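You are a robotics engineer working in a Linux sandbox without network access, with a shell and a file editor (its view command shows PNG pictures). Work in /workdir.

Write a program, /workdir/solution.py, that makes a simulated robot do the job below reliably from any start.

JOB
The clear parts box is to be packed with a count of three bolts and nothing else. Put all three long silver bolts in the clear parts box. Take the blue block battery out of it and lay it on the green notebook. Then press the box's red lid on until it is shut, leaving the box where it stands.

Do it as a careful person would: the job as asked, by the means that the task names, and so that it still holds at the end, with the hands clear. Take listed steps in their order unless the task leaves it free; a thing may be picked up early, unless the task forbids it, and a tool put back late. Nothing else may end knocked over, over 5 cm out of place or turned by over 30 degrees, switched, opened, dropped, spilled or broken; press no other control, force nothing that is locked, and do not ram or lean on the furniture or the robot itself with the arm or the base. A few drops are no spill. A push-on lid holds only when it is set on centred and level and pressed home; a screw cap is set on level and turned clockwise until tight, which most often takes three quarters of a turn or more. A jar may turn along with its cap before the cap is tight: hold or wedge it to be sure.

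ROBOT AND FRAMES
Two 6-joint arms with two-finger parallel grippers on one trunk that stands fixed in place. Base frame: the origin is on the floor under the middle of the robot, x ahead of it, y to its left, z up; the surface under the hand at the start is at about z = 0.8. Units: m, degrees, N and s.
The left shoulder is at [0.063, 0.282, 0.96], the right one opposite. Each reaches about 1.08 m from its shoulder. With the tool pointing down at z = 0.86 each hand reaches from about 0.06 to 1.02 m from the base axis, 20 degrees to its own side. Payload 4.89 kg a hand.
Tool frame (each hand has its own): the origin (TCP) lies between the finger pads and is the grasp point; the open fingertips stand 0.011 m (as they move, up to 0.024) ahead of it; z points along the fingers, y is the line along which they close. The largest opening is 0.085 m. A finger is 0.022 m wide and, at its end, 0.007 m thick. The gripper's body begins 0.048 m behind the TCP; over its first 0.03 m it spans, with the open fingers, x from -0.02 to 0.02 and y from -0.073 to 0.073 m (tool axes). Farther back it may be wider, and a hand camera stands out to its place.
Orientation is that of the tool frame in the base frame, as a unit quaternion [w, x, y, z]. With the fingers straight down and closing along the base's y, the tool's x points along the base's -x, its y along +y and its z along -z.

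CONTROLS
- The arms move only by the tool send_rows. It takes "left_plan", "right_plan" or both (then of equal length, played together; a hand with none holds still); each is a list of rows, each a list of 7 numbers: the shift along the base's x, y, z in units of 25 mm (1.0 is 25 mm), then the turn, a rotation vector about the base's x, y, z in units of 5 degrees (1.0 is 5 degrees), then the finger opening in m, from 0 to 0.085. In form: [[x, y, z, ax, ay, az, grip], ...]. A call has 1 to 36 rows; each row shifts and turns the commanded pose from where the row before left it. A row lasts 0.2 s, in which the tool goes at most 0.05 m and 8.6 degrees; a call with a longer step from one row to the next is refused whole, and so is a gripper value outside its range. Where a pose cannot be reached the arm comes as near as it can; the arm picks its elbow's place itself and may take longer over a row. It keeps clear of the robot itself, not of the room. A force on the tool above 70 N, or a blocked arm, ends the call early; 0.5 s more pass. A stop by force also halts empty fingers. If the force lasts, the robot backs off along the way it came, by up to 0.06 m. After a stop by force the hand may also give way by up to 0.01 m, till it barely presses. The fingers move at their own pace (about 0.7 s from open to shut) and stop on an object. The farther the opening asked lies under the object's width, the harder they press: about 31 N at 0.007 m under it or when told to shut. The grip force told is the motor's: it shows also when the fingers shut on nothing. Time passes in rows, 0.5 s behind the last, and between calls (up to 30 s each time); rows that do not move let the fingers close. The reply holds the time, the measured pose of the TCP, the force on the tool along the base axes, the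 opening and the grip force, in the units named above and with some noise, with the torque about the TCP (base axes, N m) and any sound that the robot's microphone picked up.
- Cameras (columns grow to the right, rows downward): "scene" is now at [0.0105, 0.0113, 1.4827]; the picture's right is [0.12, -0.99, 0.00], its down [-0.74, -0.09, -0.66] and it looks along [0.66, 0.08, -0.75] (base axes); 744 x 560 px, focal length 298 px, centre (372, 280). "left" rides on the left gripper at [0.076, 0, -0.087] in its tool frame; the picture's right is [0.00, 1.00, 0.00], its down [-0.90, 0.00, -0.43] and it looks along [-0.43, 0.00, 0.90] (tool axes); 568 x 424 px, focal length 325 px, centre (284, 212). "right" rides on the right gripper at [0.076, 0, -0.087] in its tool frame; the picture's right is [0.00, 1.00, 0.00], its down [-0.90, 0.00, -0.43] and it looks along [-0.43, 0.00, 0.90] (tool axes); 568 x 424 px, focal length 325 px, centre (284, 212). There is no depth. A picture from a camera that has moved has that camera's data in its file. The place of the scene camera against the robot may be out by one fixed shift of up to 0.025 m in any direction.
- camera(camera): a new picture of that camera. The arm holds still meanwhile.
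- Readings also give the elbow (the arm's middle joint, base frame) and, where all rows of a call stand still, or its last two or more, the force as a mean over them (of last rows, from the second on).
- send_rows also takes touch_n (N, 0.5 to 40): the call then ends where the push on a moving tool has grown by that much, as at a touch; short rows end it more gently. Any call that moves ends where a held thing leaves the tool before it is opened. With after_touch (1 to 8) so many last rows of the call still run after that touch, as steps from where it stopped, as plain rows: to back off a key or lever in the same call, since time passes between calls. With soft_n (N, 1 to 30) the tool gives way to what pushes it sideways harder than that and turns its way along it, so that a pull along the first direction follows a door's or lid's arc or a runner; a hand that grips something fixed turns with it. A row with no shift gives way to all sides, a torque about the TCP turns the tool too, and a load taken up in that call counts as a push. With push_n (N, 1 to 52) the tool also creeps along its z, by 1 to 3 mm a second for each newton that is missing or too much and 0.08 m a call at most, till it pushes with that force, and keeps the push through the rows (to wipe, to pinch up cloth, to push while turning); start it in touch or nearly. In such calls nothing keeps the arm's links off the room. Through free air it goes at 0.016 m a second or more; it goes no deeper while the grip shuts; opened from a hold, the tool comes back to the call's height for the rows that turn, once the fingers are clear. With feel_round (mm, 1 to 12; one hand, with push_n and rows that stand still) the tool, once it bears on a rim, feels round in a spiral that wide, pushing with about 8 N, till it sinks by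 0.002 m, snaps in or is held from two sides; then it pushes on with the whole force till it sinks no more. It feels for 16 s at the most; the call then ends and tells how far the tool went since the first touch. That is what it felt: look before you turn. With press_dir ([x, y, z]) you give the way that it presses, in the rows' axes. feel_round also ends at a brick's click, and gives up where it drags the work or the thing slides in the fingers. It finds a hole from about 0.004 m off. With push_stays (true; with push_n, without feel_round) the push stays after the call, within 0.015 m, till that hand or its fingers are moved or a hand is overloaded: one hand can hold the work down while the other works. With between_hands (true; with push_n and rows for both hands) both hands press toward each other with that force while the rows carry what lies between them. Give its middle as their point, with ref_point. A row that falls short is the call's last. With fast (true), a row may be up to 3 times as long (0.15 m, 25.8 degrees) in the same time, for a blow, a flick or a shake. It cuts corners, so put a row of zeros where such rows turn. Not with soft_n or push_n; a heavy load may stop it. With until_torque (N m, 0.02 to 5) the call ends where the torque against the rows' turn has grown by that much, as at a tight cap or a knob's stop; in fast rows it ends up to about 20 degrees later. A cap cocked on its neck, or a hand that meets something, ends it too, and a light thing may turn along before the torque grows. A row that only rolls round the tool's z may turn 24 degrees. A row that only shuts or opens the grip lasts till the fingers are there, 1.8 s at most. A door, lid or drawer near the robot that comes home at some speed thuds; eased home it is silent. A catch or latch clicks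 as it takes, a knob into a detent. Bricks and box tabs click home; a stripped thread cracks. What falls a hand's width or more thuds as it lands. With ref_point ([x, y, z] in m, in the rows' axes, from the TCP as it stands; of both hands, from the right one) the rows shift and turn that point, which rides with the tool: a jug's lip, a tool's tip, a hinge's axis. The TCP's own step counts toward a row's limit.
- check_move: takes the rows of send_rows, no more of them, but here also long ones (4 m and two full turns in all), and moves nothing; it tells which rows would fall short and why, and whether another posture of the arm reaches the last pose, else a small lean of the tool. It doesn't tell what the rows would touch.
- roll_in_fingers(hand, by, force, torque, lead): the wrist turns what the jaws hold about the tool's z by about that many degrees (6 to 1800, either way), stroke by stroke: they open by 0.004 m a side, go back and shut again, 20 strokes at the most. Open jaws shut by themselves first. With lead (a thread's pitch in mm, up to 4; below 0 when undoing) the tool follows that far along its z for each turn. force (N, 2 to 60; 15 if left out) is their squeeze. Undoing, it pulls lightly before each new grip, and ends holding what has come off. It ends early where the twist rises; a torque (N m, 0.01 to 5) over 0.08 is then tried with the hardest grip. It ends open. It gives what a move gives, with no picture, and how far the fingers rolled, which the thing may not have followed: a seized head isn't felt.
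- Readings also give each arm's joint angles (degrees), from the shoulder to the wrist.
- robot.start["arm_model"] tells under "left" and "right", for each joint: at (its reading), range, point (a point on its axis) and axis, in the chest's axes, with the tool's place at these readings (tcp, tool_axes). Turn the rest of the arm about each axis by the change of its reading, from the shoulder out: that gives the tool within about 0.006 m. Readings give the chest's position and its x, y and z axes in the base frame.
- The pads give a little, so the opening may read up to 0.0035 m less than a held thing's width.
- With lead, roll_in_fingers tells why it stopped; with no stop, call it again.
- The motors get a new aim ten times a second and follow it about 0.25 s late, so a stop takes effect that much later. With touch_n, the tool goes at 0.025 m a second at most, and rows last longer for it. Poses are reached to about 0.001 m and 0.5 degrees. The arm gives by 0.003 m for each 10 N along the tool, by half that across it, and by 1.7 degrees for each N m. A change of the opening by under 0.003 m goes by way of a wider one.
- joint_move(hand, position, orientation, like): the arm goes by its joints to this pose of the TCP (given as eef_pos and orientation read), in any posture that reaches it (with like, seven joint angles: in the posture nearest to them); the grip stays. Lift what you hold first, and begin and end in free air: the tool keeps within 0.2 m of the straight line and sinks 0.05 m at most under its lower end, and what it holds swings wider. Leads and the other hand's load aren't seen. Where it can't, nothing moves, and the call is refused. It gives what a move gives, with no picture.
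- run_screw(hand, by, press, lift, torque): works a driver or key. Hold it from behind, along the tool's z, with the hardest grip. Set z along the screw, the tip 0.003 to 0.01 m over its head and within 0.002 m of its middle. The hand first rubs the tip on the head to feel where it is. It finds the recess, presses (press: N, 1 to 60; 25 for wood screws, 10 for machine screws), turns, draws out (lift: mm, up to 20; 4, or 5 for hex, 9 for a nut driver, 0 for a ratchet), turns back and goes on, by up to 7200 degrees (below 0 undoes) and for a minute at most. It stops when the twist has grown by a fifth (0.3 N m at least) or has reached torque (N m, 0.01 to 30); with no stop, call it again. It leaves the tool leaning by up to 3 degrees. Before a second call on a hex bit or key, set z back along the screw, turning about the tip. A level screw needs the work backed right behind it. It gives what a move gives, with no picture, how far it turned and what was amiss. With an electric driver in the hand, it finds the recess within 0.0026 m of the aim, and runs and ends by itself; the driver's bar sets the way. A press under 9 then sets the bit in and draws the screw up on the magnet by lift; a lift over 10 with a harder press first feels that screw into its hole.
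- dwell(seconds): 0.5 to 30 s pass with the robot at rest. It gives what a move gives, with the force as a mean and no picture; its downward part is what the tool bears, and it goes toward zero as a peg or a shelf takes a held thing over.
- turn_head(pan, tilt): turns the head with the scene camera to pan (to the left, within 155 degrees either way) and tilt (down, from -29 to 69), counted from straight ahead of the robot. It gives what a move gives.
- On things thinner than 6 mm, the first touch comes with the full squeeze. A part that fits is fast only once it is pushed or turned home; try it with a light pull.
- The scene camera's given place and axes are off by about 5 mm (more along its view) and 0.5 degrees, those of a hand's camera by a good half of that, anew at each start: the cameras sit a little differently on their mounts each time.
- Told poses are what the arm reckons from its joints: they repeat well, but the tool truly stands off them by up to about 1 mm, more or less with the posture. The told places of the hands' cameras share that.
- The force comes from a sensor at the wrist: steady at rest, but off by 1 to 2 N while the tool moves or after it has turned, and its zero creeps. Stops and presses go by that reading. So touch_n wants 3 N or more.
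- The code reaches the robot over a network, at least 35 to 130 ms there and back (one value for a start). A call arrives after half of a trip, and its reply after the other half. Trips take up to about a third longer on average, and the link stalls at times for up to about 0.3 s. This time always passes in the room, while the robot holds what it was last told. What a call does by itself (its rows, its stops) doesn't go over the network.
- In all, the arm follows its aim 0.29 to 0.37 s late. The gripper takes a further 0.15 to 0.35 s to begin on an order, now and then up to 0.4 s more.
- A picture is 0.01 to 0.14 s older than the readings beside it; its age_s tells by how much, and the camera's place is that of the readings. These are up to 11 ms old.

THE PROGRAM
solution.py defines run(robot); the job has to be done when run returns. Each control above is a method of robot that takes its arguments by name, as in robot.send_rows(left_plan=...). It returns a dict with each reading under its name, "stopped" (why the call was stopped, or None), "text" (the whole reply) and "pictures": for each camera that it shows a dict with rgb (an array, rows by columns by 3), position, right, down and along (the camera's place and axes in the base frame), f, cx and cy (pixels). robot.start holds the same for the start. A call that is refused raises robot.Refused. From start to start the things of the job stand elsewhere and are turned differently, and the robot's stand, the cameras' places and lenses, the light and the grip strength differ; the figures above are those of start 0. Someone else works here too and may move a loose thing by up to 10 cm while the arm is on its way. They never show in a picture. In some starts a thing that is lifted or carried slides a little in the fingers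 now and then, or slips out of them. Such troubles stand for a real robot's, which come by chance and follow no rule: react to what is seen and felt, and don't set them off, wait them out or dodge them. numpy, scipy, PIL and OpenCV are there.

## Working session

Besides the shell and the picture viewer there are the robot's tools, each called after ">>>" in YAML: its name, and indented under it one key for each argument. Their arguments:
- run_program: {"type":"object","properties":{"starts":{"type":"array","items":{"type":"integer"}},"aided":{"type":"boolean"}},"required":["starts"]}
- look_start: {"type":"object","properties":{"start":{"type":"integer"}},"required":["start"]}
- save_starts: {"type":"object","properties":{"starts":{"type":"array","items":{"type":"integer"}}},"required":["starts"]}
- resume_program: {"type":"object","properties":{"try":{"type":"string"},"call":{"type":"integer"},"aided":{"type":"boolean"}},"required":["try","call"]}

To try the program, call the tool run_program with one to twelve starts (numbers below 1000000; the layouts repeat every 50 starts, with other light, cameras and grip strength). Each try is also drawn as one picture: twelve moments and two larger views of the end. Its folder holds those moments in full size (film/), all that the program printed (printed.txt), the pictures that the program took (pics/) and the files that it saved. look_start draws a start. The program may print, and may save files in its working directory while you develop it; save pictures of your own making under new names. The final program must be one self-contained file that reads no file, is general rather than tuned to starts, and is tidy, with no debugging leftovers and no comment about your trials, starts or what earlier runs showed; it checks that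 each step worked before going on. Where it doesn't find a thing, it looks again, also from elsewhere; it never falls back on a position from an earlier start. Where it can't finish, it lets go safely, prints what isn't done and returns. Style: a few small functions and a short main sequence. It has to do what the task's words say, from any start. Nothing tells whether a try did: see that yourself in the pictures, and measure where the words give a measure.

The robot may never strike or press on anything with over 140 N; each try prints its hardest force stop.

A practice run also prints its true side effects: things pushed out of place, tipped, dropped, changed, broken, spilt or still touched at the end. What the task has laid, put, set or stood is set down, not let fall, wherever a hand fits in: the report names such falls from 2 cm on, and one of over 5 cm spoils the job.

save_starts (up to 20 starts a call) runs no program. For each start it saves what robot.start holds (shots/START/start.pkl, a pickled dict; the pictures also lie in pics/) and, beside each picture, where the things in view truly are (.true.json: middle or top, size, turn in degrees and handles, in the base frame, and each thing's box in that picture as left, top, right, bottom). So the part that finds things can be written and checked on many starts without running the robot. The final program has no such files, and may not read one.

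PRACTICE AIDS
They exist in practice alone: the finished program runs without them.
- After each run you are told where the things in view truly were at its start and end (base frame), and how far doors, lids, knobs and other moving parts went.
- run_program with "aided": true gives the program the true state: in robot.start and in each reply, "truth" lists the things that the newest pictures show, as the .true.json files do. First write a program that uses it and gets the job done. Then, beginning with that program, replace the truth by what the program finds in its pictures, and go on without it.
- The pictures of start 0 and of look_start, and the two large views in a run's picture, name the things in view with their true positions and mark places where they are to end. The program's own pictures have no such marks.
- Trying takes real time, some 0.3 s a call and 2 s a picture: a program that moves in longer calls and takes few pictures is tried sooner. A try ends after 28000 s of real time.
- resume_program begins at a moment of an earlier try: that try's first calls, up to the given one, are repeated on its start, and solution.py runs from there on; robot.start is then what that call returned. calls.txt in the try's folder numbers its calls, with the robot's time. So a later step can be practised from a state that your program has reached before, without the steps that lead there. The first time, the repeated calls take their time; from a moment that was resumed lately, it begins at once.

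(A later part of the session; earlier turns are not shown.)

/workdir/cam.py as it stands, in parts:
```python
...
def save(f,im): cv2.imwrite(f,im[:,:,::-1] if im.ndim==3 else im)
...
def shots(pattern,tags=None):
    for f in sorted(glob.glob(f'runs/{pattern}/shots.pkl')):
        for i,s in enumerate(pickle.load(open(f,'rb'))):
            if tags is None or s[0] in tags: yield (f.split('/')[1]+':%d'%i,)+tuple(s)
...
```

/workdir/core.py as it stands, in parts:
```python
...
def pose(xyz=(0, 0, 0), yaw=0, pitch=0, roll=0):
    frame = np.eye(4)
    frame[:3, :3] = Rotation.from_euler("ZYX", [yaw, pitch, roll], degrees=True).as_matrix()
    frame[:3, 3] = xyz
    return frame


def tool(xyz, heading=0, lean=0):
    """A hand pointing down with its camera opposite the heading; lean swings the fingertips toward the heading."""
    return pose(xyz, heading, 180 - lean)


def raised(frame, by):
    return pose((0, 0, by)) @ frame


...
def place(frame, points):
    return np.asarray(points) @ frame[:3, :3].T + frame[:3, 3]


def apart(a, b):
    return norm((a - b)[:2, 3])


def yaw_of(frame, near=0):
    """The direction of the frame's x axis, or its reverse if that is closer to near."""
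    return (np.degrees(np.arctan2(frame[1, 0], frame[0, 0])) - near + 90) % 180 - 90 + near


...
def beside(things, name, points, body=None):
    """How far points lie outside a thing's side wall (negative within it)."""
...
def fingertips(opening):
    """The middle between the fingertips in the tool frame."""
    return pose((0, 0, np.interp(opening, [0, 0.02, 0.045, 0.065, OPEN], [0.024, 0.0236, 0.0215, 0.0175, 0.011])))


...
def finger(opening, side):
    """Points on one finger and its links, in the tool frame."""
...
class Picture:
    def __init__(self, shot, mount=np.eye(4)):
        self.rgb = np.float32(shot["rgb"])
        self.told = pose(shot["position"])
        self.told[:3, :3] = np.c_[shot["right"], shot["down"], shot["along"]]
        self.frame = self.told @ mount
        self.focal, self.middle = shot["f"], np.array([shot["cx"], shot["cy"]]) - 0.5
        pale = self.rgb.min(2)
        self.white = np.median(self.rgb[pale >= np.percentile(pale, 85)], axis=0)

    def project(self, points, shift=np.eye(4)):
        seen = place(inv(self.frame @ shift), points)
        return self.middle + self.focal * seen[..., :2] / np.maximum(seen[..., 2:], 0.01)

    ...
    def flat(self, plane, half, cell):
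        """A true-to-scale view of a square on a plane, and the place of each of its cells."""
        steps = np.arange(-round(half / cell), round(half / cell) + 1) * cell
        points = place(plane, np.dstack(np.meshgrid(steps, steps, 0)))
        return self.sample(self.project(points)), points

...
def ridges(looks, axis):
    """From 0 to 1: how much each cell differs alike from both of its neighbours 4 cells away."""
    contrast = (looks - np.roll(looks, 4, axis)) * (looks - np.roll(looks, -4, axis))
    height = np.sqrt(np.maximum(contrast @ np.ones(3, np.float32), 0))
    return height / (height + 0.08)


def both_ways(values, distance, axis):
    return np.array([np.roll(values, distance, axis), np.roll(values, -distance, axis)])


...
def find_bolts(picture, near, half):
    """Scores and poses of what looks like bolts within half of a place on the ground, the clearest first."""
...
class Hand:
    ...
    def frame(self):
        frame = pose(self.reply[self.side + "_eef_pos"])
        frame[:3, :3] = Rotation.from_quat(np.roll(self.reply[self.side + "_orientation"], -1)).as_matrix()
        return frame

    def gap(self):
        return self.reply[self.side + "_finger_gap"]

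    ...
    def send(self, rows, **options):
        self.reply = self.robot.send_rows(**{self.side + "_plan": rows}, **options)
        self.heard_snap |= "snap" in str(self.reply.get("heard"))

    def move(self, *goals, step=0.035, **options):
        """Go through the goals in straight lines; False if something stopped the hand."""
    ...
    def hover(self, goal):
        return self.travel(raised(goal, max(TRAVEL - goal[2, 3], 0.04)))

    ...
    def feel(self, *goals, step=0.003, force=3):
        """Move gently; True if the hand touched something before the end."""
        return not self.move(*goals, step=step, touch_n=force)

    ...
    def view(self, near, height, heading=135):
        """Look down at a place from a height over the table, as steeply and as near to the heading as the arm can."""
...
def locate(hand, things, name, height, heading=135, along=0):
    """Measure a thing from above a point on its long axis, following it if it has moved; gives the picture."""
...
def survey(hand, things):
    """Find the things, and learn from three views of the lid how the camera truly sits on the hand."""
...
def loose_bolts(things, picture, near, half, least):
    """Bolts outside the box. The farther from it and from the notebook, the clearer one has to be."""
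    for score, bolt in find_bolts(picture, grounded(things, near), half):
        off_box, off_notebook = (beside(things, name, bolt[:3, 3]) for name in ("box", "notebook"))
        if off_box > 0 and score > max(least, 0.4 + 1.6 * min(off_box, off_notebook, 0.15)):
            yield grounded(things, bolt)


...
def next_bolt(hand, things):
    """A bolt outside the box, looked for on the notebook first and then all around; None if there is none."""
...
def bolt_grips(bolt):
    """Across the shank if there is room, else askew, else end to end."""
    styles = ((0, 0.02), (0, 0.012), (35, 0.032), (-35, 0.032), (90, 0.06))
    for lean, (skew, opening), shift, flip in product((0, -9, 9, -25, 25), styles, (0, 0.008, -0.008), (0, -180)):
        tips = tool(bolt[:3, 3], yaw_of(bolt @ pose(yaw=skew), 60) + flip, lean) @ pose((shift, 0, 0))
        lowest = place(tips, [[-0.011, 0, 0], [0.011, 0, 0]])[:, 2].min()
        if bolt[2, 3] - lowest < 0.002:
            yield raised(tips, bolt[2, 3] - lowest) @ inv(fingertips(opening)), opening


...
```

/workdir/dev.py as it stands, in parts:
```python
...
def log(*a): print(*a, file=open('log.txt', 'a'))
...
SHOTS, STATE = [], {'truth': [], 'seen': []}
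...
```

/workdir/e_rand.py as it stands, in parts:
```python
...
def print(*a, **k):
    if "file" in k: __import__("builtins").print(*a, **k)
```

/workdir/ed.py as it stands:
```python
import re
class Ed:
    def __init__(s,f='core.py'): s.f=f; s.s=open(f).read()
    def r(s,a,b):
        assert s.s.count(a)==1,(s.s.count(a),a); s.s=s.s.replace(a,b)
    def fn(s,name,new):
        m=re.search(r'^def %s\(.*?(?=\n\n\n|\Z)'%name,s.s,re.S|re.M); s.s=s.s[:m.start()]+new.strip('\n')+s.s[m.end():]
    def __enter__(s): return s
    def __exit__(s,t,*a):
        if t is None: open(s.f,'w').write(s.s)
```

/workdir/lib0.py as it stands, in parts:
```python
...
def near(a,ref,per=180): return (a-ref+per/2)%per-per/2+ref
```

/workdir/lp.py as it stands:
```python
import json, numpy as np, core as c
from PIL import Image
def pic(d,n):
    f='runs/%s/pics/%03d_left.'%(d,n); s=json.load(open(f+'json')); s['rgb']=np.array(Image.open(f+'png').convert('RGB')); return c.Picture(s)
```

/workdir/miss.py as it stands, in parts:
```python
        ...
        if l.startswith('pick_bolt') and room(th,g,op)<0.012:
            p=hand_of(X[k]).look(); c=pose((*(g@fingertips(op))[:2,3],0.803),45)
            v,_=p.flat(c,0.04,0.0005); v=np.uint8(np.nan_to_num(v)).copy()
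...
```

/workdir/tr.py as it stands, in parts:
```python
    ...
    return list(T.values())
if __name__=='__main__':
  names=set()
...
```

>>> run_program:
  starts: [35]
  aided: true

```text
start 35: the program ran to its end; ended at 20 s after 231 calls; force stops 0; side effects: none; picture: runs/066_start35/film.png
truly, at the start (base frame, m): clear parts box middle [0.976, 0.156, 0.83], turned -135.0 degrees; long bolt middle [0.827, 0.066, 0.817], turned -42.0 degrees; long bolt middle [0.847, -0.06, 0.817], turned -42.0 degrees; block battery middle [0.951, 0.131, 0.828], turned -135.0 degrees; notebook middle [0.836, 0.004, 0.806], turned 48.0 degrees; hand brush middle [0.568, -0.133, 0.818], turned -132.0 degrees; lid middle [0.689, -0.18, 0.818], turned -135.0 degrees; pliers middle [0.744, -0.291, 0.808], turned -143.0 degrees; insulating tape middle [0.75, -0.467, 0.809], turned -135.0 degrees; cross screwdriver middle [0.894, -0.145, 0.815], turned -131.0 degrees
truly, at the end (base frame, m): clear parts box middle [0.976, 0.156, 0.83], turned -135.0 degrees; long bolt middle [0.847, -0.06, 0.817], turned -42.0 degrees; block battery middle [0.951, 0.131, 0.828], turned -135.0 degrees; notebook middle [0.836, 0.004, 0.806], turned 48.0 degrees; cross screwdriver middle [0.894, -0.145, 0.815], turned -131.0 degrees; spare servo middle [1.032, -0.049, 0.821], turned -150.0 degrees; lid middle [0.689, -0.18, 0.818], turned -135.0 degrees; hex key middle [1.085, 0.053, 0.802], turned -125.0 degrees; spare servo middle [1.11, -0.049, 0.821], turned -110.0 degrees; hand brush middle [0.568, -0.133, 0.818], turned -132.0 degrees; pliers middle [0.744, -0.291, 0.808], turned -143.0 degrees; burnt out servo middle [1.085, -0.131, 0.82], turned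 -127.0 degrees; black fan lead middle [0.907, -0.333, 0.802]
[-0.0001, 0.0001, 0.9599] {'at': [-0.5, -4.23, 0.0, 90.21, 85.96, 89.99, -0.53], 'range': [[-170.0, 170.0], [-95.0, 112.0], [0.0, 0.0], [2.0, 164.0], [-66.0, 273.0], [-170.0, 170.0], [-175.0, 175.0]], 'point': [[0.06, 0.42, 0.0], [0.0612, 0.282, 0.0], [0.0612, 0.282, 0.0], [0.0288, 0.4127, 0.4238], [0.4198, 0.4161, 0.4513], [0.4209, 0.2891, 0.4513], [0.5208, 0.29, 0.3512]], 'axis': [[0.0, 0.0, -1.0], [-0.0087, 1.0, 0.0], [0.0, 0.0, 0.0], [-0.0087, 1.0, 0.0], [0.0087, -1.0, 0.0], [1.0, 0.0087, -0.0004], [0.0004, 0.0002, 1.0]], 'slides': [False, False, False, False, False, False, False], 'tcp': [0.5208, 0.2899, 0.2092], 'tool_axes': [[-1.0, 0.0006, 0.0004], [0.0006, 1.0, -0.0002], [-0.0004, -0.0002, -1.0]]}
(0.847, -0.06, 0.837) every row is in reach
(0.847, -0.06, 0.915) left hand would fall short: row 1 (row 1: joint 3 at its end (1 is at the shoulder); short by 0.022 m and 0.0 degrees; no clear posture reaches the last pose from here; it does with the tool turned by [0.0, -30.0, 0.0] degrees about the base axes)
(0.9, 0, 0.837) left hand would fall short: row 1 (row 1: joint 3 at its end (1 is at the shoulder); short by 0.03 m and 0.0 degrees; no clear posture reaches the last pose from here; it does with the tool turned by [0.0, -30.0, 0.0] degrees about the base axes)
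(0.9, 0, 0.915) left hand would fall short: row 1 (row 1: joint 3 at its end (1 is at the shoulder); short by 0.039 m and 0.0 degrees; no clear posture reaches the last pose from here; it does with the tool turned by [0.0, -30.0, 0.0] degrees about the base axes)
0 [0.75, 0.75, 0.75, 0.75]
3 [0.75, 0.75, 0.75, 0.75]
6 [0.75, 0.75, 0.75, 0.75]
9 [0.75, 0.75, 0.75, 0.75]
15 [0.75, 0.75, 0.75, 0.75]
25 [0.75, 0.75, 0.75, 0.75]
40 [0.75, 0.75, 0.75, 0.75]
```

```bash
cd /workdir && cat > e_lean.py <<'E'
def true_bolt(near):
    t = min((t for t in STATE['truth'] if t['name'] == 'long bolt'), key=lambda t: norm(np.array(t['centre']) - near[:3, 3]))
    return t
def experiment(robot):
    hand, things = Hand(robot, "left", robot.start), {}
    survey(hand, things); locate(hand, things, "box", 0.3)
    bolt = next_bolt(hand, things)
    for lean, shift, mode in TRIALS:
        t = true_bolt(bolt)
        heading = yaw_of(bolt, 60); s = np.sign(np.cos(np.radians(heading - t['yaw'])))
        # lean > 0: the low corner is toward the head; shift > 0: toward the head
        tips = pose(bolt[:3, 3], heading) @ tool((s * shift / 1000, 0, 0), 0, -s * lean)
        lowest = place(tips, [[-0.011, 0, 0], [0.011, 0, 0]])[:, 2].min()
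        hand.opening = 0.02
        grip = raised(tips, bolt[2, 3] - lowest) @ inv(fingertips(0.02))
        hand.hover(raised(grip, 0.008)); hand.feel(raised(grip, 0.008), step=0.005, force=6); hand.feel(raised(grip, -0.016), step=0.002)
        z0 = hand.frame()[2, 3]
        if mode == 'deep': hand.send([[0, 0, -0.06, 0, 0, 0, 0.02]])
        hand.grip(0.009); f0 = hand.reply['left_force'][2]
        if mode == 'soft': hand.grip(0.005)
        g = hand.grip(0); f1 = hand.reply['left_force'][2]; z1 = hand.frame()[2, 3]
        at = hand.frame()
        hand.move(raised(at, 0.02)); g2 = hand.gap(); hand.feel(at, step=0.005); hand.grip(0.012); hand.hover(hand.frame())
        log('RESULT', lean, shift, mode, 'dz %.1f %.1f F %.0f %.0f gap %.1f %.1f' % ((z0 - grip[2, 3]) * 1000, (z1 - z0) * 1000, f0, f1, g * 1000, g2 * 1000))
        b = next(loose_bolts(things, hand.view(bolt, 0.22, 110), bolt, 0.03, 0.4), None)
        bolt = b if b is not None else next_bolt(hand, things)
TRIALS = [(0, 0, ''), (0, 0, ''), (-4, 0, ''), (-6, 0, ''), (-9, 0, ''), (-15, 0, ''), (-25, 0, ''), (6, 0, ''), (9, 0, ''), (15, 0, ''), (25, 0, ''),
          (-9, 0, 'deep'), (-15, 0, 'deep'), (9, 0, 'deep'), (15, 0, 'deep'), (-9, 0, 'soft'), (-15, 0, 'soft'), (-9, 8, ''), (-9, 16, ''), (-15, 16, ''), (9, 8, ''), (15, 8, ''), (-9, -8, ''), (9, -8, '')]
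E
cat core.py dev.py e_lean.py > solution.py
```

```text
(no output)
```

>>> run_program:
  starts: [205]
  aided: true

```text
start 205: the program ran to its end; ended at 474 s after 320 calls; force stops 0; side effects: none; picture: runs/067_start205/film.png
truly, at the start (base frame, m): long bolt middle [0.587, -0.001, 0.817], turned 143.0 degrees; clear parts box middle [0.87, 0.12, 0.83], turned -135.0 degrees; long bolt middle [0.667, -0.061, 0.817], turned 143.0 degrees; long bolt middle [0.635, 0.063, 0.817], turned 143.0 degrees; block battery middle [0.845, 0.095, 0.828], turned -135.0 degrees; notebook middle [0.652, 0.0, 0.806], turned -127.0 degrees; lid middle [0.583, -0.216, 0.818], turned -135.0 degrees; hand brush middle [0.462, -0.169, 0.818], turned -132.0 degrees; pliers middle [0.638, -0.327, 0.808], turned -143.0 degrees; cross screwdriver middle [0.788, -0.18, 0.815], turned -131.0 degrees; insulating tape middle [0.643, -0.502, 0.809], turned -135.0 degrees
truly, at the end (base frame, m): long bolt middle [0.59, 0.002, 0.816], turned 143.0 degrees; clear parts box middle [0.87, 0.12, 0.83], turned -135.0 degrees; long bolt middle [0.649, 0.078, 0.816], turned 139.0 degrees; block battery middle [0.845, 0.095, 0.828], turned -135.0 degrees; notebook middle [0.653, 0.0, 0.806], turned -127.0 degrees; cross screwdriver middle [0.788, -0.18, 0.815], turned -131.0 degrees; lid middle [0.583, -0.216, 0.818], turned -135.0 degrees; hex key middle [0.979, 0.018, 0.802], turned -125.0 degrees; spare servo middle [0.926, -0.085, 0.821], turned -150.0 degrees; hand brush middle [0.462, -0.169, 0.818], turned -132.0 degrees; insulating tape middle [0.643, -0.502, 0.809], turned -135.0 degrees; spare servo middle [1.004, -0.085, 0.821], turned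 -110.0 degrees
truly, parts that move: fan rotor turns from 0 (shut) to 360 (open) degrees: 0 at the start, 0 to 0 on the way, 0 at the end; top tool cabinet drawer slides from 0 (shut) to 315 (open) mm: 0 at the start, 0 to 0 on the way, 0 at the end
```

```bash
cd /workdir && grep RESULT runs/067_start205/log.txt | cut -c8-
```

```text
0 0  dz 1.1 0.4 F 1 1 gap 3.6 3.6
0 0  dz 0.9 0.3 F 0 -0 gap 3.6 3.6
-4 0  dz 0.7 0.1 F 0 -0 gap 3.6 3.6
-6 0  dz 0.8 3.3 F 1 6 gap 0.0 0.0
-9 0  dz 0.8 0.1 F -0 -0 gap 3.6 0.0
-15 0  dz 0.9 0.2 F -0 -0 gap 3.6 3.6
-25 0  dz 1.0 0.2 F 1 0 gap 3.6 3.6
6 0  dz 0.8 4.1 F 0 10 gap 0.0 0.0
9 0  dz 1.0 0.1 F 0 0 gap 3.6 0.0
15 0  dz 0.8 0.4 F 1 0 gap 3.6 3.6
25 0  dz 1.0 0.2 F 0 -0 gap 3.6 3.6
-9 0 deep dz 0.9 -0.1 F 3 5 gap 3.6 3.6
-15 0 deep dz 0.9 -0.2 F 5 4 gap 3.6 3.6
9 0 deep dz 0.8 -0.1 F 5 4 gap 3.6 3.6
15 0 deep dz 0.8 0.0 F 6 5 gap 3.6 3.6
-9 0 soft dz 0.8 3.4 F 1 6 gap 0.0 0.0
-15 0 soft dz 0.9 0.7 F 1 1 gap 3.6 3.6
-9 8  dz 0.9 3.6 F 1 8 gap 0.0 0.0
-9 16  dz 1.0 3.9 F 1 9 gap 0.0 0.0
-15 16  dz 0.8 1.7 F 1 3 gap 3.6 3.6
9 8  dz 0.9 0.3 F -0 -0 gap 3.6 3.6
15 8  dz 1.1 0.2 F 1 0 gap 7.9 7.9
-9 -8  dz 0.7 3.5 F 1 1 gap 0.0 0.0
9 -8  dz 0.9 0.8 F 0 1 gap 3.6 3.6
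```

```bash
cd /workdir && python - <<'E'
s=open('e_lean.py').read()
s=s[:s.index('TRIALS = [')]
s=s.replace("for lean, shift, mode in","for lean, shift, mode, skew in").replace("yaw_of(bolt, 60)","yaw_of(bolt @ pose(yaw=skew), 60)").replace("hand.opening = 0.02\n","op = hand.opening = 0.032 if skew else 0.02\n").replace("fingertips(0.02)","fingertips(op)").replace("0, 0, 0, 0.02]])","0, 0, 0, op]])").replace("hand.grip(0.009)","hand.grip(op - 0.011)").replace("lean, shift, mode, 'dz","lean, shift, mode, skew, 'dz")
s+='''TRIALS = [(l, sh, 'deep', 0) for l, sh in ((0, 0), (0, -8), (-6, 0), (6, 0), (-9, 8), (-9, -8), (-12, 0), (-16, 0), (-16, -8), (-16, 8), (16, -8), (-25, 0), (-35, 0))]
TRIALS += [(l, 0, 'deep', 35) for l in (0, -9, -16, 25)] + [(l, sh, '', 0) for l, sh in ((-12, 0), (-16, 0), (-16, -8), (-35, 0))]
'''
open('e_lean.py','w').write(s)
E
cat core.py dev.py e_lean.py > solution.py
```

```text
(no output)
```

>>> run_program:
  starts: [205,208]
  aided: true

```text
start 205: the program ran to its end; ended at 454 s after 295 calls; force stops 0; side effects: none; picture: runs/068_start205/film.png
truly, at the start (base frame, m): long bolt middle [0.587, -0.001, 0.817], turned 143.0 degrees; clear parts box middle [0.87, 0.12, 0.83], turned -135.0 degrees; long bolt middle [0.667, -0.061, 0.817], turned 143.0 degrees; long bolt middle [0.635, 0.063, 0.817], turned 143.0 degrees; block battery middle [0.845, 0.095, 0.828], turned -135.0 degrees; notebook middle [0.652, 0.0, 0.806], turned -127.0 degrees; lid middle [0.583, -0.216, 0.818], turned -135.0 degrees; hand brush middle [0.462, -0.169, 0.818], turned -132.0 degrees; pliers middle [0.638, -0.327, 0.808], turned -143.0 degrees; cross screwdriver middle [0.788, -0.18, 0.815], turned -131.0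 degrees; insulating tape middle [0.643, -0.502, 0.809], turned -135.0 degrees
truly, at the end (base frame, m): long bolt middle [0.593, -0.018, 0.816], turned 148.0 degrees; clear parts box middle [0.87, 0.12, 0.83], turned -135.0 degrees; long bolt middle [0.648, 0.064, 0.815], turned -88.0 degrees; block battery middle [0.845, 0.095, 0.828], turned -135.0 degrees; notebook middle [0.655, -0.011, 0.806], turned -121.0 degrees; cross screwdriver middle [0.788, -0.18, 0.815], turned -131.0 degrees; lid middle [0.583, -0.216, 0.818], turned -135.0 degrees; hex key middle [0.979, 0.018, 0.802], turned -125.0 degrees; spare servo middle [0.926, -0.085, 0.821], turned -150.0 degrees; hand brush middle [0.462, -0.169, 0.818], turned -132.0 degrees; insulating tape middle [0.643, -0.502, 0.809], turned -135.0 degrees; spare servo middle [1.004, -0.085, 0.821], turned -110.0 degrees; pliers middle [0.638, -0.327, 0.808], turned -143.0 degrees
truly, parts that move: fan rotor turns from 0 (shut) to 360 (open) degrees: 0 at the start, 0 to 0 on the way, 0 at the end; top tool cabinet drawer slides from 0 (shut) to 315 (open) mm: 0 at the start, 0 to 0 on the way, 0 at the end

start 208: the program ran to its end; ended at 454 s after 304 calls; force stops 0; side effects: none; picture: runs/068_start208/film.png
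truly, at the start (base frame, m): long bolt middle [0.733, 0.087, 0.817], turned -41.0 degrees; clear parts box middle [0.87, 0.191, 0.83], turned -135.0 degrees; long bolt middle [0.658, 0.153, 0.817], turned -41.0 degrees; long bolt middle [0.68, 0.027, 0.817], turned -41.0 degrees; block battery middle [0.845, 0.166, 0.828], turned -135.0 degrees; notebook middle [0.668, 0.091, 0.806], turned 49.0 degrees; lid middle [0.583, -0.145, 0.818], turned -135.0 degrees; pliers middle [0.638, -0.256, 0.808], turned -143.0 degrees; hand brush middle [0.462, -0.098, 0.818], turned -132.0 degrees; cross screwdriver middle [0.788, -0.11, 0.815], turned -131.0 degrees; black fan lead middle [0.801, -0.298, 0.802]; insulating tape middle [0.643, -0.431, 0.809], turned -135.0 degrees
truly, at the end (base frame, m): long bolt middle [0.736, 0.082, 0.816], turned 101.0 degrees; clear parts box middle [0.87, 0.191, 0.83], turned -135.0 degrees; long bolt middle [0.666, 0.154, 0.816], turned -41.0 degrees; long bolt middle [0.688, 0.028, 0.816], turned -40.0 degrees; block battery middle [0.845, 0.166, 0.828], turned -135.0 degrees; notebook middle [0.678, 0.093, 0.806], turned 49.0 degrees; cross screwdriver middle [0.788, -0.11, 0.815], turned -131.0 degrees; spare servo middle [0.926, -0.014, 0.821], turned -150.0 degrees; hex key middle [0.979, 0.088, 0.802], turned -125.0 degrees; lid middle [0.583, -0.145, 0.818], turned -135.0 degrees; spare servo middle [1.004, -0.014, 0.821], turned -110.0 degrees; burnt out servo middle [0.979, -0.095, 0.82], turned -127.0 degrees; hand brush middle [0.462, -0.098, 0.818], turned -132.0 degrees; pliers middle [0.638, -0.256, 0.808], turned -143.0 degrees; insulating tape middle [0.643, -0.431, 0.809], turned -135.0 degrees; black fan lead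 middle [0.801, -0.298, 0.802]
truly, parts that move: fan rotor turns from 0 (shut) to 360 (open) degrees: 0 at the start, 0 to 0 on the way, 0 at the end; top tool cabinet drawer slides from 0 (shut) to 315 (open) mm: 0 at the start, 0 to 0 on the way, 0 at the end
```

```bash
cd /workdir && paste <(grep RESULT runs/068_start205/log.txt | cut -c8-) <(grep RESULT runs/068_start208/log.txt | sed 's/.*dz//'); cat t7.py
```

```text
0 0 deep 0 dz 0.8 -0.1 F 3 5 gap 3.6 3.6	 0.7 0.0 F 5 5 gap 3.6 3.6
0 -8 deep 0 dz 0.8 -0.1 F 6 5 gap 3.6 3.6	 0.5 0.2 F 5 5 gap 3.6 3.6
-6 0 deep 0 dz 0.7 -0.1 F 3 5 gap 3.6 3.6	 0.6 0.5 F 5 5 gap 3.6 0.0
6 0 deep 0 dz 0.7 -0.1 F 5 5 gap 3.6 3.6	 0.5 0.3 F 5 4 gap 4.0 4.0
-9 8 deep 0 dz 0.7 -0.1 F 6 5 gap 3.6 3.6	 0.7 1.5 F 5 7 gap 4.0 3.6
-9 -8 deep 0 dz 0.9 2.5 F 5 10 gap 0.0 0.0	 0.5 0.0 F 5 5 gap 3.6 0.0
-12 0 deep 0 dz 0.7 0.1 F 5 4 gap 3.6 4.3	 0.5 -0.2 F 5 5 gap 3.6 3.6
-16 0 deep 0 dz 0.9 2.9 F 4 10 gap 0.0 0.0	 0.6 0.0 F 4 4 gap 3.6 3.6
-16 -8 deep 0 dz 0.8 -0.2 F 3 5 gap 3.6 3.6	 0.5 0.7 F 5 6 gap 3.2 0.0
-16 8 deep 0 dz 0.7 0.1 F 4 4 gap 3.6 3.6	 0.4 -0.1 F 4 4 gap 3.6 3.6
16 -8 deep 0 dz 1.0 0.0 F 3 5 gap 3.6 3.6	 0.5 0.0 F 5 5 gap 3.6 3.6
-25 0 deep 0 dz 0.7 -0.1 F 5 5 gap 3.6 3.6	 0.5 0.0 F 3 4 gap 4.0 4.0
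-35 0 deep 0 dz 0.7 -0.3 F 5 5 gap 3.6 0.7	 0.3 -0.1 F 4 4 gap 3.6 3.6
0 0 deep 35 dz 1.0 0.7 F 5 5 gap 3.6 3.6	 0.7 0.9 F 5 5 gap 3.6 3.6
-9 0 deep 35 dz 1.0 3.6 F 4 9 gap 0.0 0.0	 0.7 2.0 F 5 6 gap 3.6 3.6
-16 0 deep 35 dz 1.2 3.6 F 4 12 gap 0.0 0.0	 0.7 2.6 F 5 9 gap 2.7 0.0
25 0 deep 35 dz 1.1 0.7 F 5 5 gap 4.0 4.0	 0.6 1.0 F 6 6 gap 4.0 4.0
-12 0  0 dz 0.9 0.0 F 0 0 gap 3.6 3.6	 0.5 0.4 F 0 1 gap 3.6 3.6
-16 0  0 dz 0.9 0.3 F 0 1 gap 3.6 3.6	 0.3 0.2 F -0 -0 gap 4.0 4.0
-16 -8  0 dz 0.7 0.1 F 0 -0 gap 3.6 3.6	 0.6 0.3 F -0 0 gap 3.6 3.6
-35 0  0 dz 0.8 0.2 F 0 0 gap 3.6 3.6	 0.3 0.2 F 0 -1 gap 4.0 4.0
from tv import *
import sys
from multiprocessing import Pool
cv2.setNumThreads(1)
X=list(shots('009_*',['nb','bolt','box']))[::2]+list(shots('010_*',['nb','bolt','tbolt','box','lid']))
def work(x):
    p=masked(x); c=p.frame[:3,3]; r=p.frame[:3,2]-0.25*p.frame[:3,1]; near=c+r*(0.815-c[2])/r[2]
    B=find_bolts(p,near,0.17); out=[]; T=true(x[3],'bolt'); used=set()
    for b in T:
        u=p.project(place(pose(b['centre'],b['yaw']),[[[-0.04,0,0],[0.04,0,0],[0,0.016,0],[0,-0.016,0]]]))
        w=c+(b['centre']-c)*(0.815-c[2])/(b['centre'][2]-c[2])
        m=[i for i,(s,f,*_) in enumerate(B) if norm(f[:3,3]-w)<0.011 and abs((yaw_of(f)-b['yaw']+90)%180-90)<12]; used|=set(m)
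        if not np.isfinite(p.sample(u)).all() or norm(w-near)>0.13: continue
        k='nb' if b['centre'][2]>0.812 else 'table' if b['centre'][2]<0.805 else 'box'
        out.append((k,(B[m[0]][0],*B[m[0]][2:]) if m else (0,0,0),x[0][2:]+x[1],np.uint8(np.nan_to_num(p.flat(pose(w,b['yaw']),0.045,0.0006)[0][35:-35]))))
    for i,(s,f,*e) in enumerate(B):
        if i not in used and norm(f[:3,3]-near)<0.13: out.append(('fp',(s,*e),x[0][2:]+x[1],np.uint8(np.nan_to_num(p.flat(f,0.045,0.0006)[0][35:-35]))))
    return out
t0=time.time(); R=sum(Pool(2).map(work,X),[]); print(len(X),time.time()-t0)
pickle.dump(R,open('/tmp/R.pkl','wb'))
```

```bash
cd /workdir && python - <<'E'
from ed import Ed
with Ed() as e:
    e.r('''    """Across the shank if there is room, else askew, else end to end."""
''','''    """Across the shank if there is room, else askew, else end to end. A slight lean pinches least surely."""
    leans = (0, -20, 20, -32, 32, -9, 9)
''')
    e.r("product((0, -9, 9, -25, 25), styles","product(leans, styles")
E
cat > t9.py <<'E'
import glob, pickle, time, sys
from core import *
from multiprocessing import Pool
cv2.setNumThreads(1)
def load():
    X=[]
    for f in sorted(glob.glob('runs/0[3-6]*/shots.pkl')):
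        S=pickle.load(open(f,'rb')); seen=set(); th={}
        for i,s in enumerate(S):
            if len(s)<7: break
            for t in s[2]:
                k={'clear parts box':'box','notebook':'notebook','lid':'lid'}.get(t['name'])
                if k and 'yaw' in t: th[k]=pose((*t['centre'][:2],0.8),t['yaw'])
            T=[t for t in s[2] if t['name']=='long bolt']
            if not s[0].startswith('view') or len(th)<3 or s[1]['position'][2]>1.145 or apart(th['lid'],th['box'])<0.3: continue
            key=(tuple(np.round(np.array(s[1]['position'])/0.05)),tuple(tuple(t['centre']) for t in T if t['centre'][2]<0.805))
            if key in seen: continue
            seen.add(key); X.append((f[5:-10].replace('_start','_'),i,s,dict(th),T))
    return X
def masked(s):
    p=Picture(s[1],s[6]); F=pose(s[3]); F[:3,:3]=s[4]
    for side in (-1,1):
        o=cv2.convexHull(np.int32(p.project(place(F,finger(s[5],side)))))
        for t in (cv2.FILLED,12): cv2.drawContours(p.rgb,[o],0,[np.nan]*3,t)
    return p
def work(x):
    d,i,s,th,T=x; p=masked(s); c=p.frame[:3,3]; r=p.frame[:3,2]-0.18*p.frame[:3,1]; near=pose(c+r*(0.8-c[2])/r[2]); out=[]
    for sc,b in find_bolts(p,near,0.16):
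        ob,on=(beside(th,n,b[:3,3]) for n in ('box','notebook'))
        if sc<0.35 or ob<0: continue
        w=lambda t: c+(t['centre']-c)*(0.803-c[2])/(t['centre'][2]-c[2])
        m=[t for t in T if norm(w(t)-b[:3,3])<0.013]
        k='fp' if not m else 'nb' if m[0]['centre'][2]>0.811 else 'table'
        out.append((k,float(sc),float(min(ob,on)),d,i,p.flat(b,0.06,0.001)[0],p.white,np.uint8(np.nan_to_num(p.flat(b,0.04,0.0006)[0][37:-37]))))
    return out
if __name__=='__main__':
    X=load(); print(len(X),flush=True); t0=time.time()
    R=sum(Pool(2).map(work,X,10),[]); pickle.dump(R,open('/tmp/R.pkl','wb')); print(time.time()-t0,{k:sum(r[0]==k for r in R) for k in ('fp','nb','table')})
E
python t9.py
```

```text
1778
Still running in the background as job /tmp/bash_jobs.1000/bb81b109160d (pid 11472).
```

```bash
cd /workdir && cat /tmp/bash_jobs.1000/bb81b109160d/stdout; python - <<'E'
import pickle, numpy as np, cv2
from PIL import Image
R=pickle.load(open('/tmp/R.pkl','rb'))
thr=lambda r: max(0.5,0.4+1.6*min(r[2],0.15))
def shade(r):
    v=np.log((np.nan_to_num(r[5])+15)/(r[6]+15)).mean(2); return v[59:62,46:75].mean(1).min()
fp=sorted([r for r in R if r[0]=='fp' and r[1]>thr(r)-0.1],key=lambda r:thr(r)-r[1]); print(len(fp),sum(r[1]>thr(r) for r in fp))
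tb=sorted([r for r in R if r[0]=='table'],key=shade); print('table shade',np.percentile([shade(r) for r in tb],[0,2,10,50]).round(2),'score',np.percentile([r[1] for r in tb],[2,10,25,50]).round(2))
nb=sorted([r for r in R if r[0]=='nb'],key=shade); print('nb shade',np.percentile([shade(r) for r in nb],[0,2,10,50]).round(2),'score',np.percentile([r[1] for r in nb],[2,10,25,50]).round(2))
T=[]
for r in fp[:50]+tb[:10]:
    t=r[7].copy(); cv2.putText(t,'%.2f %d %.2f'%(r[1],r[2]*1000,shade(r)),(1,10),0,0.38,(255,0,0) if r[0]=='fp' else (0,0,255),1); T.append(t)
while len(T)%10: T.append(T[0]*0)
Image.fromarray(np.vstack([np.hstack(T[i:i+10]) for i in range(0,len(T),10)])).save('tmp.png')
E
```

```text
1778
826.9167039394379 {'fp': 1161, 'nb': 1164, 'table': 503}
426 42
table shade [-1.03 -0.85 -0.72 -0.53] score [0.38 0.45 0.52 0.6 ]
nb shade [-1.06 -0.93 -0.8  -0.6 ] score [0.58 0.68 0.72 0.76]
```

View /workdir/tmp.png

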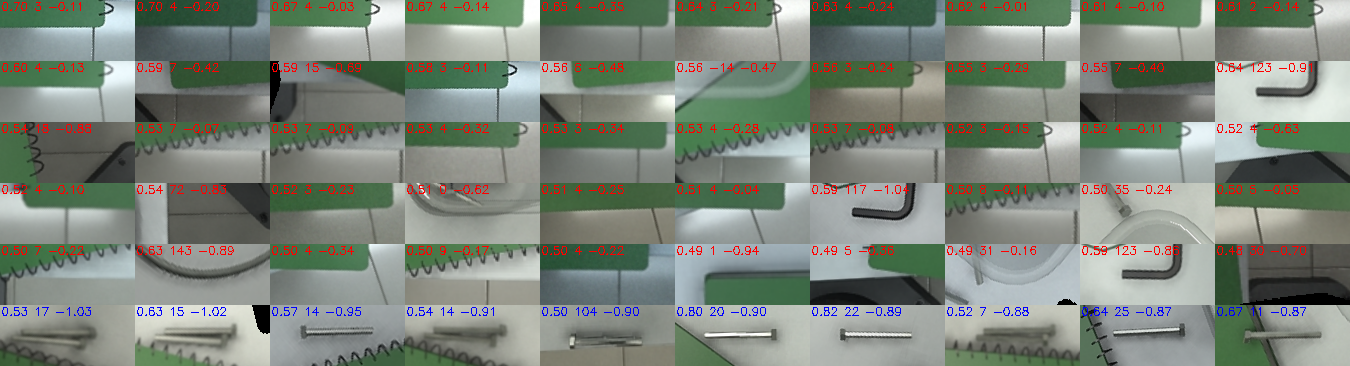

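```bash
cd /workdir && cat > t10.py <<'E'
import pickle
from core import *
R=pickle.load(open('/tmp/R.pkl','rb'))
def feats(view, white):
    hidden = cv2.dilate(np.float32(np.isnan(view[..., 0])), np.ones((9, 9)))
    view = np.log((np.nan_to_num(view) + 15) / (white + 15)) @ np.float32([[1 / 3] * 3, [2, -2, 0], [1.2, 1.2, -2.4]]).T
    looks = cv2.blur(view, (5, 1))
    along, across = ridges(looks, 0), ridges(cv2.blur(view, (1, 2)), 1)
    silver = along * (looks[..., 0] > -1) * (np.hypot(looks[..., 1], looks[..., 2]) < 0.4) * (1 - hidden)
    shank = (cv2.erode(cv2.dilate(silver, np.ones((3, 1))), np.ones((1, 33))) + cv2.blur(silver, (43, 3))) / 2
    H=lambda k: both_ways(cv2.dilate(k, np.ones((3, 7))), 19, 1).max(0)
    b=cv2.blur(across, (3, 7))
    lines = cv2.erode(cv2.dilate(np.maximum(along, hidden), np.ones((3, 1))), np.ones((1, 11)))
    too_long = both_ways(cv2.dilate(lines, np.ones((13, 1))), 31, 1).max(0)
    bristles = both_ways(cv2.blur(lines, (33, 7)), 12, 0).mean(0)
    letters = 1.8 * cv2.blur(across, (29, 13))
    pen=0.7 * np.max([too_long, bristles, letters], axis=0) ** 2
    o={}
    o['old']=0.7*shank+0.3*H(b)-pen
    for d in (8,10):
        run=both_ways(b,d,0).max(0)
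        o['sub%d'%d]=0.7*shank+0.3*H(b-run)-pen
        o['pen%d'%d]=0.7*shank+0.3*H(b)-0.7*np.max([too_long, bristles, letters,H(run)], axis=0) ** 2
    e=cv2.erode(cv2.dilate(across,np.ones((1,3))),np.ones((5,1)))
    o['sym']=0.7*shank+0.3*H(e)-pen
    for L in (13,17,21):
        long=cv2.morphologyEx(cv2.dilate(across,np.ones((1,3))),cv2.MORPH_OPEN,np.ones((L,1)))
        o['top%d'%L]=0.7*shank+0.3*H(b)-0.3*H(long)-pen
        o['topp%d'%L]=0.7*shank+0.3*H(b)-0.7*np.max([too_long, bristles, letters,H(long)], axis=0) ** 2
        o['symp%d'%L]=0.7*shank+0.3*H(e)-0.7*np.max([too_long, bristles, letters,H(long)], axis=0) ** 2
    return {k:v[59:62,56:65].max() for k,v in o.items()}
F=[feats(r[5],r[6]) for r in R]; K=np.array([r[0] for r in R]); D=np.array([r[2] for r in R])
thr=np.maximum(0.5,0.4+1.6*np.minimum(D,0.15)); hexk=(K=='fp')&(D>0.1)&(np.array([f['old'] for f in F])>0.55)
for k in F[0]:
    s=np.array([f[k] for f in F]); print(k.ljust(7),*['| %+.2f fp %d tb %.2f nb %.3f'%(o,(s>thr+o)[K=='fp'].sum(),(s>thr+o)[K=='table'].mean(),(s>thr+o)[K=='nb'].mean()) for o in (0,-0.05)],'far',s[hexk].max().round(2))
E
python t10.py
```

```text
old     | +0.00 fp 42 tb 0.79 nb 0.993 | -0.05 fp 97 tb 0.89 nb 0.997 far 0.64
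sub8    | +0.00 fp 10 tb 0.69 nb 0.980 | -0.05 fp 36 tb 0.79 nb 0.988 far 0.61
pen8    | +0.00 fp 17 tb 0.64 nb 0.982 | -0.05 fp 47 tb 0.75 nb 0.987 far 0.63
sub10   | +0.00 fp 12 tb 0.70 nb 0.983 | -0.05 fp 34 tb 0.81 nb 0.989 far 0.61
pen10   | +0.00 fp 17 tb 0.69 nb 0.982 | -0.05 fp 50 tb 0.80 nb 0.985 far 0.63
sym     | +0.00 fp 67 tb 0.83 nb 0.992 | -0.05 fp 215 tb 0.90 nb 0.997 far 0.73
top13   | +0.00 fp 9 tb 0.63 nb 0.962 | -0.05 fp 38 tb 0.74 nb 0.981 far 0.63
topp13  | +0.00 fp 19 tb 0.73 nb 0.983 | -0.05 fp 53 tb 0.85 nb 0.995 far 0.63
symp13  | +0.00 fp 27 tb 0.78 nb 0.989 | -0.05 fp 136 tb 0.87 nb 0.993 far 0.68
top17   | +0.00 fp 13 tb 0.70 nb 0.973 | -0.05 fp 41 tb 0.80 nb 0.988 far 0.63
topp17  | +0.00 fp 22 tb 0.77 nb 0.989 | -0.05 fp 59 tb 0.87 nb 0.996 far 0.63
symp17  | +0.00 fp 35 tb 0.81 nb 0.990 | -0.05 fp 154 tb 0.89 nb 0.996 far 0.68
top21   | +0.00 fp 16 tb 0.72 nb 0.980 | -0.05 fp 46 tb 0.82 nb 0.991 far 0.63
topp21  | +0.00 fp 26 tb 0.78 nb 0.992 | -0.05 fp 68 tb 0.87 nb 0.997 far 0.63
symp21  | +0.00 fp 42 tb 0.82 nb 0.992 | -0.05 fp 163 tb 0.89 nb 0.997 far 0.68
```

```bash
cd /workdir && python - <<'E'
s=open('t10.py').read()
a=s.index("    for d in (8,10):"); b=s.index("    return {k:")
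s=s[:a]+'''    SH=lambda s:(cv2.erode(cv2.dilate(s, np.ones((3, 1))), np.ones((1, 33))) + cv2.blur(s, (43, 3))) / 2
    for d in (5,7):
      sides=both_ways(looks,d,0); rel=looks[...,0]-sides[...,0].max(0); unlike=abs(sides[0]-sides[1])[...,1]
      for lo in (-0.8,-0.7,-0.6): o['d%d%.1f'%(d,lo)]=0.7*SH(silver*(rel>lo))+0.3*H(b)-pen
      for u in (0.3,0.5): o['u%d%.1f'%(d,u)]=0.7*SH(silver*((rel<0)|(unlike<u)))+0.3*H(b)-pen
      o['all%d'%d]=0.7*SH(silver*(rel>-0.7)*((rel<0)|(unlike<0.5)))+0.3*H(b)-pen
'''+s[b:]
open('t11.py','w').write(s)
E
python t11.py
```

```text
old     | +0.00 fp 42 tb 0.79 nb 0.993 | -0.05 fp 97 tb 0.89 nb 0.997 far 0.64
d5-0.8  | +0.00 fp 39 tb 0.79 nb 0.993 | -0.05 fp 86 tb 0.89 nb 0.997 far 0.61
d5-0.7  | +0.00 fp 39 tb 0.78 nb 0.993 | -0.05 fp 79 tb 0.89 nb 0.997 far 0.6
d5-0.6  | +0.00 fp 39 tb 0.76 nb 0.993 | -0.05 fp 77 tb 0.87 nb 0.997 far 0.59
u50.3   | +0.00 fp 12 tb 0.78 nb 0.964 | -0.05 fp 64 tb 0.88 nb 0.969 far 0.64
u50.5   | +0.00 fp 14 tb 0.79 nb 0.977 | -0.05 fp 65 tb 0.89 nb 0.979 far 0.64
all5    | +0.00 fp 11 tb 0.78 nb 0.977 | -0.05 fp 47 tb 0.88 nb 0.979 far 0.6
d7-0.8  | +0.00 fp 39 tb 0.79 nb 0.993 | -0.05 fp 83 tb 0.89 nb 0.997 far 0.6
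d7-0.7  | +0.00 fp 39 tb 0.77 nb 0.991 | -0.05 fp 78 tb 0.87 nb 0.997 far 0.6
d7-0.6  | +0.00 fp 39 tb 0.73 nb 0.987 | -0.05 fp 75 tb 0.84 nb 0.995 far 0.58
u70.3   | +0.00 fp 11 tb 0.77 nb 0.942 | -0.05 fp 62 tb 0.87 nb 0.951 far 0.64
u70.5   | +0.00 fp 13 tb 0.78 nb 0.973 | -0.05 fp 64 tb 0.88 nb 0.978 far 0.64
all7    | +0.00 fp 10 tb 0.76 nb 0.971 | -0.05 fp 45 tb 0.86 nb 0.977 far 0.6
```

```bash
cd /workdir && python - <<'E'
import glob,pickle,re,numpy as np
from core import *
out={}
for f in sorted(glob.glob('runs/*/log.txt')):
    L=open(f).read()
    if 'CHANGE' not in L: continue
    S=pickle.load(open(f[:-7]+'shots.pkl','rb')); n0=0
    for l in L.splitlines():
        if 'look #' in l: i=int(re.search(r'#(\d+)',l)[1])
        if l.startswith('CHANGE'):
            T=S[i][2]; bx=[t for t in T if t['name']=='clear parts box']
            if not bx: continue
            th={'box':pose((*bx[0]['centre'][:2],0.8),bx[0]['yaw'])}
            n=sum(t['centre'][2]>0.8045 and beside(th,'box',t['centre'])<0 for t in T if t['name']=='long bolt')
            out.setdefault((f[5:8],int(n>n0),l.split()[1]),[]).append(l.split()[-1]); n0=n
for k in sorted(out,key=lambda k:(k[1],k[2],k[0])): print(k,' '.join(out[k]))
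E
```

```text
('016', 0, 'False') 291 71 43
('017', 0, 'False') 2 0 0 3 3 1
('022', 0, 'False') 0 0 0 3 2 1 0 7 0 4 0 5 1 6 7 1 2 7 1 4 0 9 14 2 15 5 6 4 1 1 4 4 6 8 1 0 9 1 0 2 1 2 4 1 6 4 0 8 2 1 2 20 2 2 2 0 3
('023', 0, 'False') 0 0 0 0 0 0 0 19 0 127 0
('027', 0, 'False') 0
('031', 0, 'False') 0 0 0 0 0
('039', 0, 'False') 0
('040', 0, 'False') 337 0 0 0 0
('041', 0, 'False') 0 1 0 0 0 3 0 4 11 7 14 13 4 44 0 0 0 0 0 0 0 0 4 0 0 125 0 13 38 11 381 10 0 0 3 34 34 18 5 0 0 0 0 8 124 0 5 33 20 0 0 0 0 0
('042', 0, 'False') 2 0 0 0 0 0 0 0 0 0 0 0 0 0 0 0 0 0 7 0 0 0 0 0 0 0 0 0 0 213 0 0 47 0 0 0 6 0 23 0 1 0 34 0 0 0 23
('043', 0, 'False') 36 0 0 0 0 0 1 0 3 0 0 0 2 0 0 0 0 23 4 0 0 0 0 0 2 0 0 0 0 0 0 0 0 71 35 136 0 37 0 280 0 25 0 0 0 246 0 0 0 0 0 80 0 1 3 0 41 0 1 14
('044', 0, 'False') 1 0 0 0
('050', 0, 'False') 0 0 0 0 0 0 0 0 0 0
('054', 0, 'False') 0 0 0 30 0
('059', 0, 'False') 1 0 0 0
('017', 1, 'False') 225 259
('022', 1, 'False') 0
('041', 1, 'False') 79 215 298 282 194 171 339 107 280 342 81 179 56
('042', 1, 'False') 280 61 55 73 68 83 86 291 66 365 206 19
('043', 1, 'False') 95 132 139 138
('016', 1, 'True') 530 687 505 967 513 649 520 553 564
('017', 1, 'True') 286 197 195 276 216 241 290 279 164 185 304 216 257 274 223 167 197 293 195 312 260 187
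('022', 1, 'True') 243 228 217 238 304 252
('023', 1, 'True') 262 245 108 253 195 156 261 183 465 226
('027', 1, 'True') 230 188 67 280 178 97 203 273 147 195 250 147 237 178 243 252 261 201 296 210 274 232 136 203 254 175 162
('031', 1, 'True') 275 247 157 300 145 298 310 252 147 358 112 311 316 199 104
('039', 1, 'True') 313 206 129 215 306 169 323 241 192 237 175 225
('040', 1, 'True') 222 148 264 198 248 199 226 324 162
('041', 1, 'True') 382 206
('042', 1, 'True') 255 183 174
('043', 1, 'True') 353 201 286 340 264 269 90 323 377 183
('044', 1, 'True') 309 202 113 321 268 67 342 156 190 278 255 228 292 348 161 257 328 154
('050', 1, 'True') 291 278 200 366 218 208 367 111 211 349 278 163 295 259 347 176 400 113 368 185 151 376 255 113 404 267 187 288 200 255 351 231 193 325 100 205
('053', 1, 'True') 367 167 130
('054', 1, 'True') 321 224 215 363 378 163 304 154 213 356 94 183 306 135 202 371 369 182 242 172 221 366 113 299 377 181 272 336 189 185
('058', 1, 'True') 326 186 54
('059', 1, 'True') 360 168 235 343 259 266 349 332 262 322 305 121 328 129 347 344 199 199 342 137 238 318 233 134 336 166 197 328 189 181
```

```bash
cd /workdir && cat > t12.py <<'E'
import pickle
from core import *
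from lp import pic
R=pickle.load(open('/tmp/R.pkl','rb'))
for n,xy,yaw in ((167,(0.989,0.016),-36),(174,(0.989,0.014),-40)):
    p=pic('064_start36',n); s,b=find_bolts(p,pose((*xy,0.8)),0.01)[0]; R.append(('fp',s,0.12,'36',n,p.flat(b,0.06,0.001)[0],p.white,None))
thr=lambda r: max(0.5,0.4+1.6*min(r[2],0.15))
def f(r):
    v=np.log(r[5].min(2)+15); 
    rows=np.nanmedian(v[:,45:76],axis=1); w=np.nanpercentile(v,90)
    return rows[59:62].min()-w, rows[59:62].mean()-w, rows[59:62].max()-w, rows[59:62].mean()-np.nanmax(rows[[53,54,55,65,66,67]])
np.set_printoptions(precision=2,suppress=True,linewidth=200)
T=np.array([f(r) for r in R if r[0]=='table' and r[1]>thr(r)]); print('table'); print(np.nanpercentile(T,[0,1,3,10,50,90,97,99,100],axis=0).T)
for r in sorted([r for r in R if r[0]=='fp' and r[1]>thr(r)-0.06 and r[2]>0.05],key=lambda r:r[2])[::2]+R[-2:]: print('far %.2f %d'%(r[1],r[2]*1000),np.array(f(r)))
N=np.array([f(r) for r in R if r[0]=='fp' and r[1]>thr(r) and 0<r[2]<0.05]); print(np.sort(N[:,0])); print(np.sort(N[:,3]))
E
python t12.py 2>&1 | grep -v -i warn
```

```text
  rows=np.nanmedian(v[:,45:76],axis=1); w=np.nanpercentile(v,90)
table
[[-1.06 -0.88 -0.85 -0.71 -0.52 -0.3  -0.08  0.    0.04]
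 [-0.88 -0.78 -0.69 -0.59 -0.37 -0.08  0.08  0.1   0.16]
 [-0.77 -0.72 -0.64 -0.53 -0.27  0.17  0.25  0.28  0.41]
 [-0.79 -0.66 -0.61 -0.5  -0.28  0.04  0.18  0.24  0.38]]
far 0.54 72 [-0.83 -0.74 -0.67 -0.12]
far 0.63 120 [-0.97 -0.94 -0.89 -0.86]
far 0.55 123 [-1.2  -0.96 -0.81 -0.89]
far 0.64 123 [-0.97 -0.94 -0.91 -0.86]
far 0.57 125 [-1.   -0.88 -0.72 -0.8 ]
far 0.57 125 [-1.08 -1.   -0.94 -0.9 ]
far 0.58 142 [-0.86 -0.68 -0.45 -0.64]
far 0.63 143 [-0.88 -0.65 -0.44 -0.62]
far 0.58 144 [-0.62 -0.49 -0.41 -0.44]
far 0.57 145 [-0.72 -0.58 -0.4  -0.5 ]
far 0.58 145 [-0.61 -0.54 -0.44 -0.47]
far 0.61 145 [-0.74 -0.55 -0.41 -0.53]
far 0.58 147 [-0.87 -0.68 -0.43 -0.62]
far 0.58 148 [-0.64 -0.58 -0.49 -0.54]
far 0.59 226 [-0.93 -0.85 -0.78 -0.72]
far 0.61 272 [-0.89 -0.85 -0.78 -0.72]
far 0.63 120 [-0.97 -0.94 -0.89 -0.86]
far 0.57 120 [-1.02 -0.94 -0.9  -0.85]
[-0.65 -0.57 -0.28 -0.27 -0.24 -0.21 -0.21 -0.18 -0.09 -0.06 -0.06 -0.06 -0.03 -0.02  0.01  0.02  0.02  0.02  0.02  0.02  0.03  0.03  0.05  0.06  0.06  0.07  0.07  0.09  0.1   0.11  0.11  0.14  0.14
  0.14  0.15  0.16  0.17]
[-0.31 -0.12 -0.11 -0.11  0.03  0.08  0.1   0.11  0.11  0.12  0.12  0.13  0.13  0.14  0.14  0.14  0.14  0.14  0.15  0.15  0.15  0.15  0.15  0.16  0.17  0.17  0.18  0.18  0.18  0.18  0.19  0.19  0.21
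  0.31  0.33  0.4   0.7 ]
```

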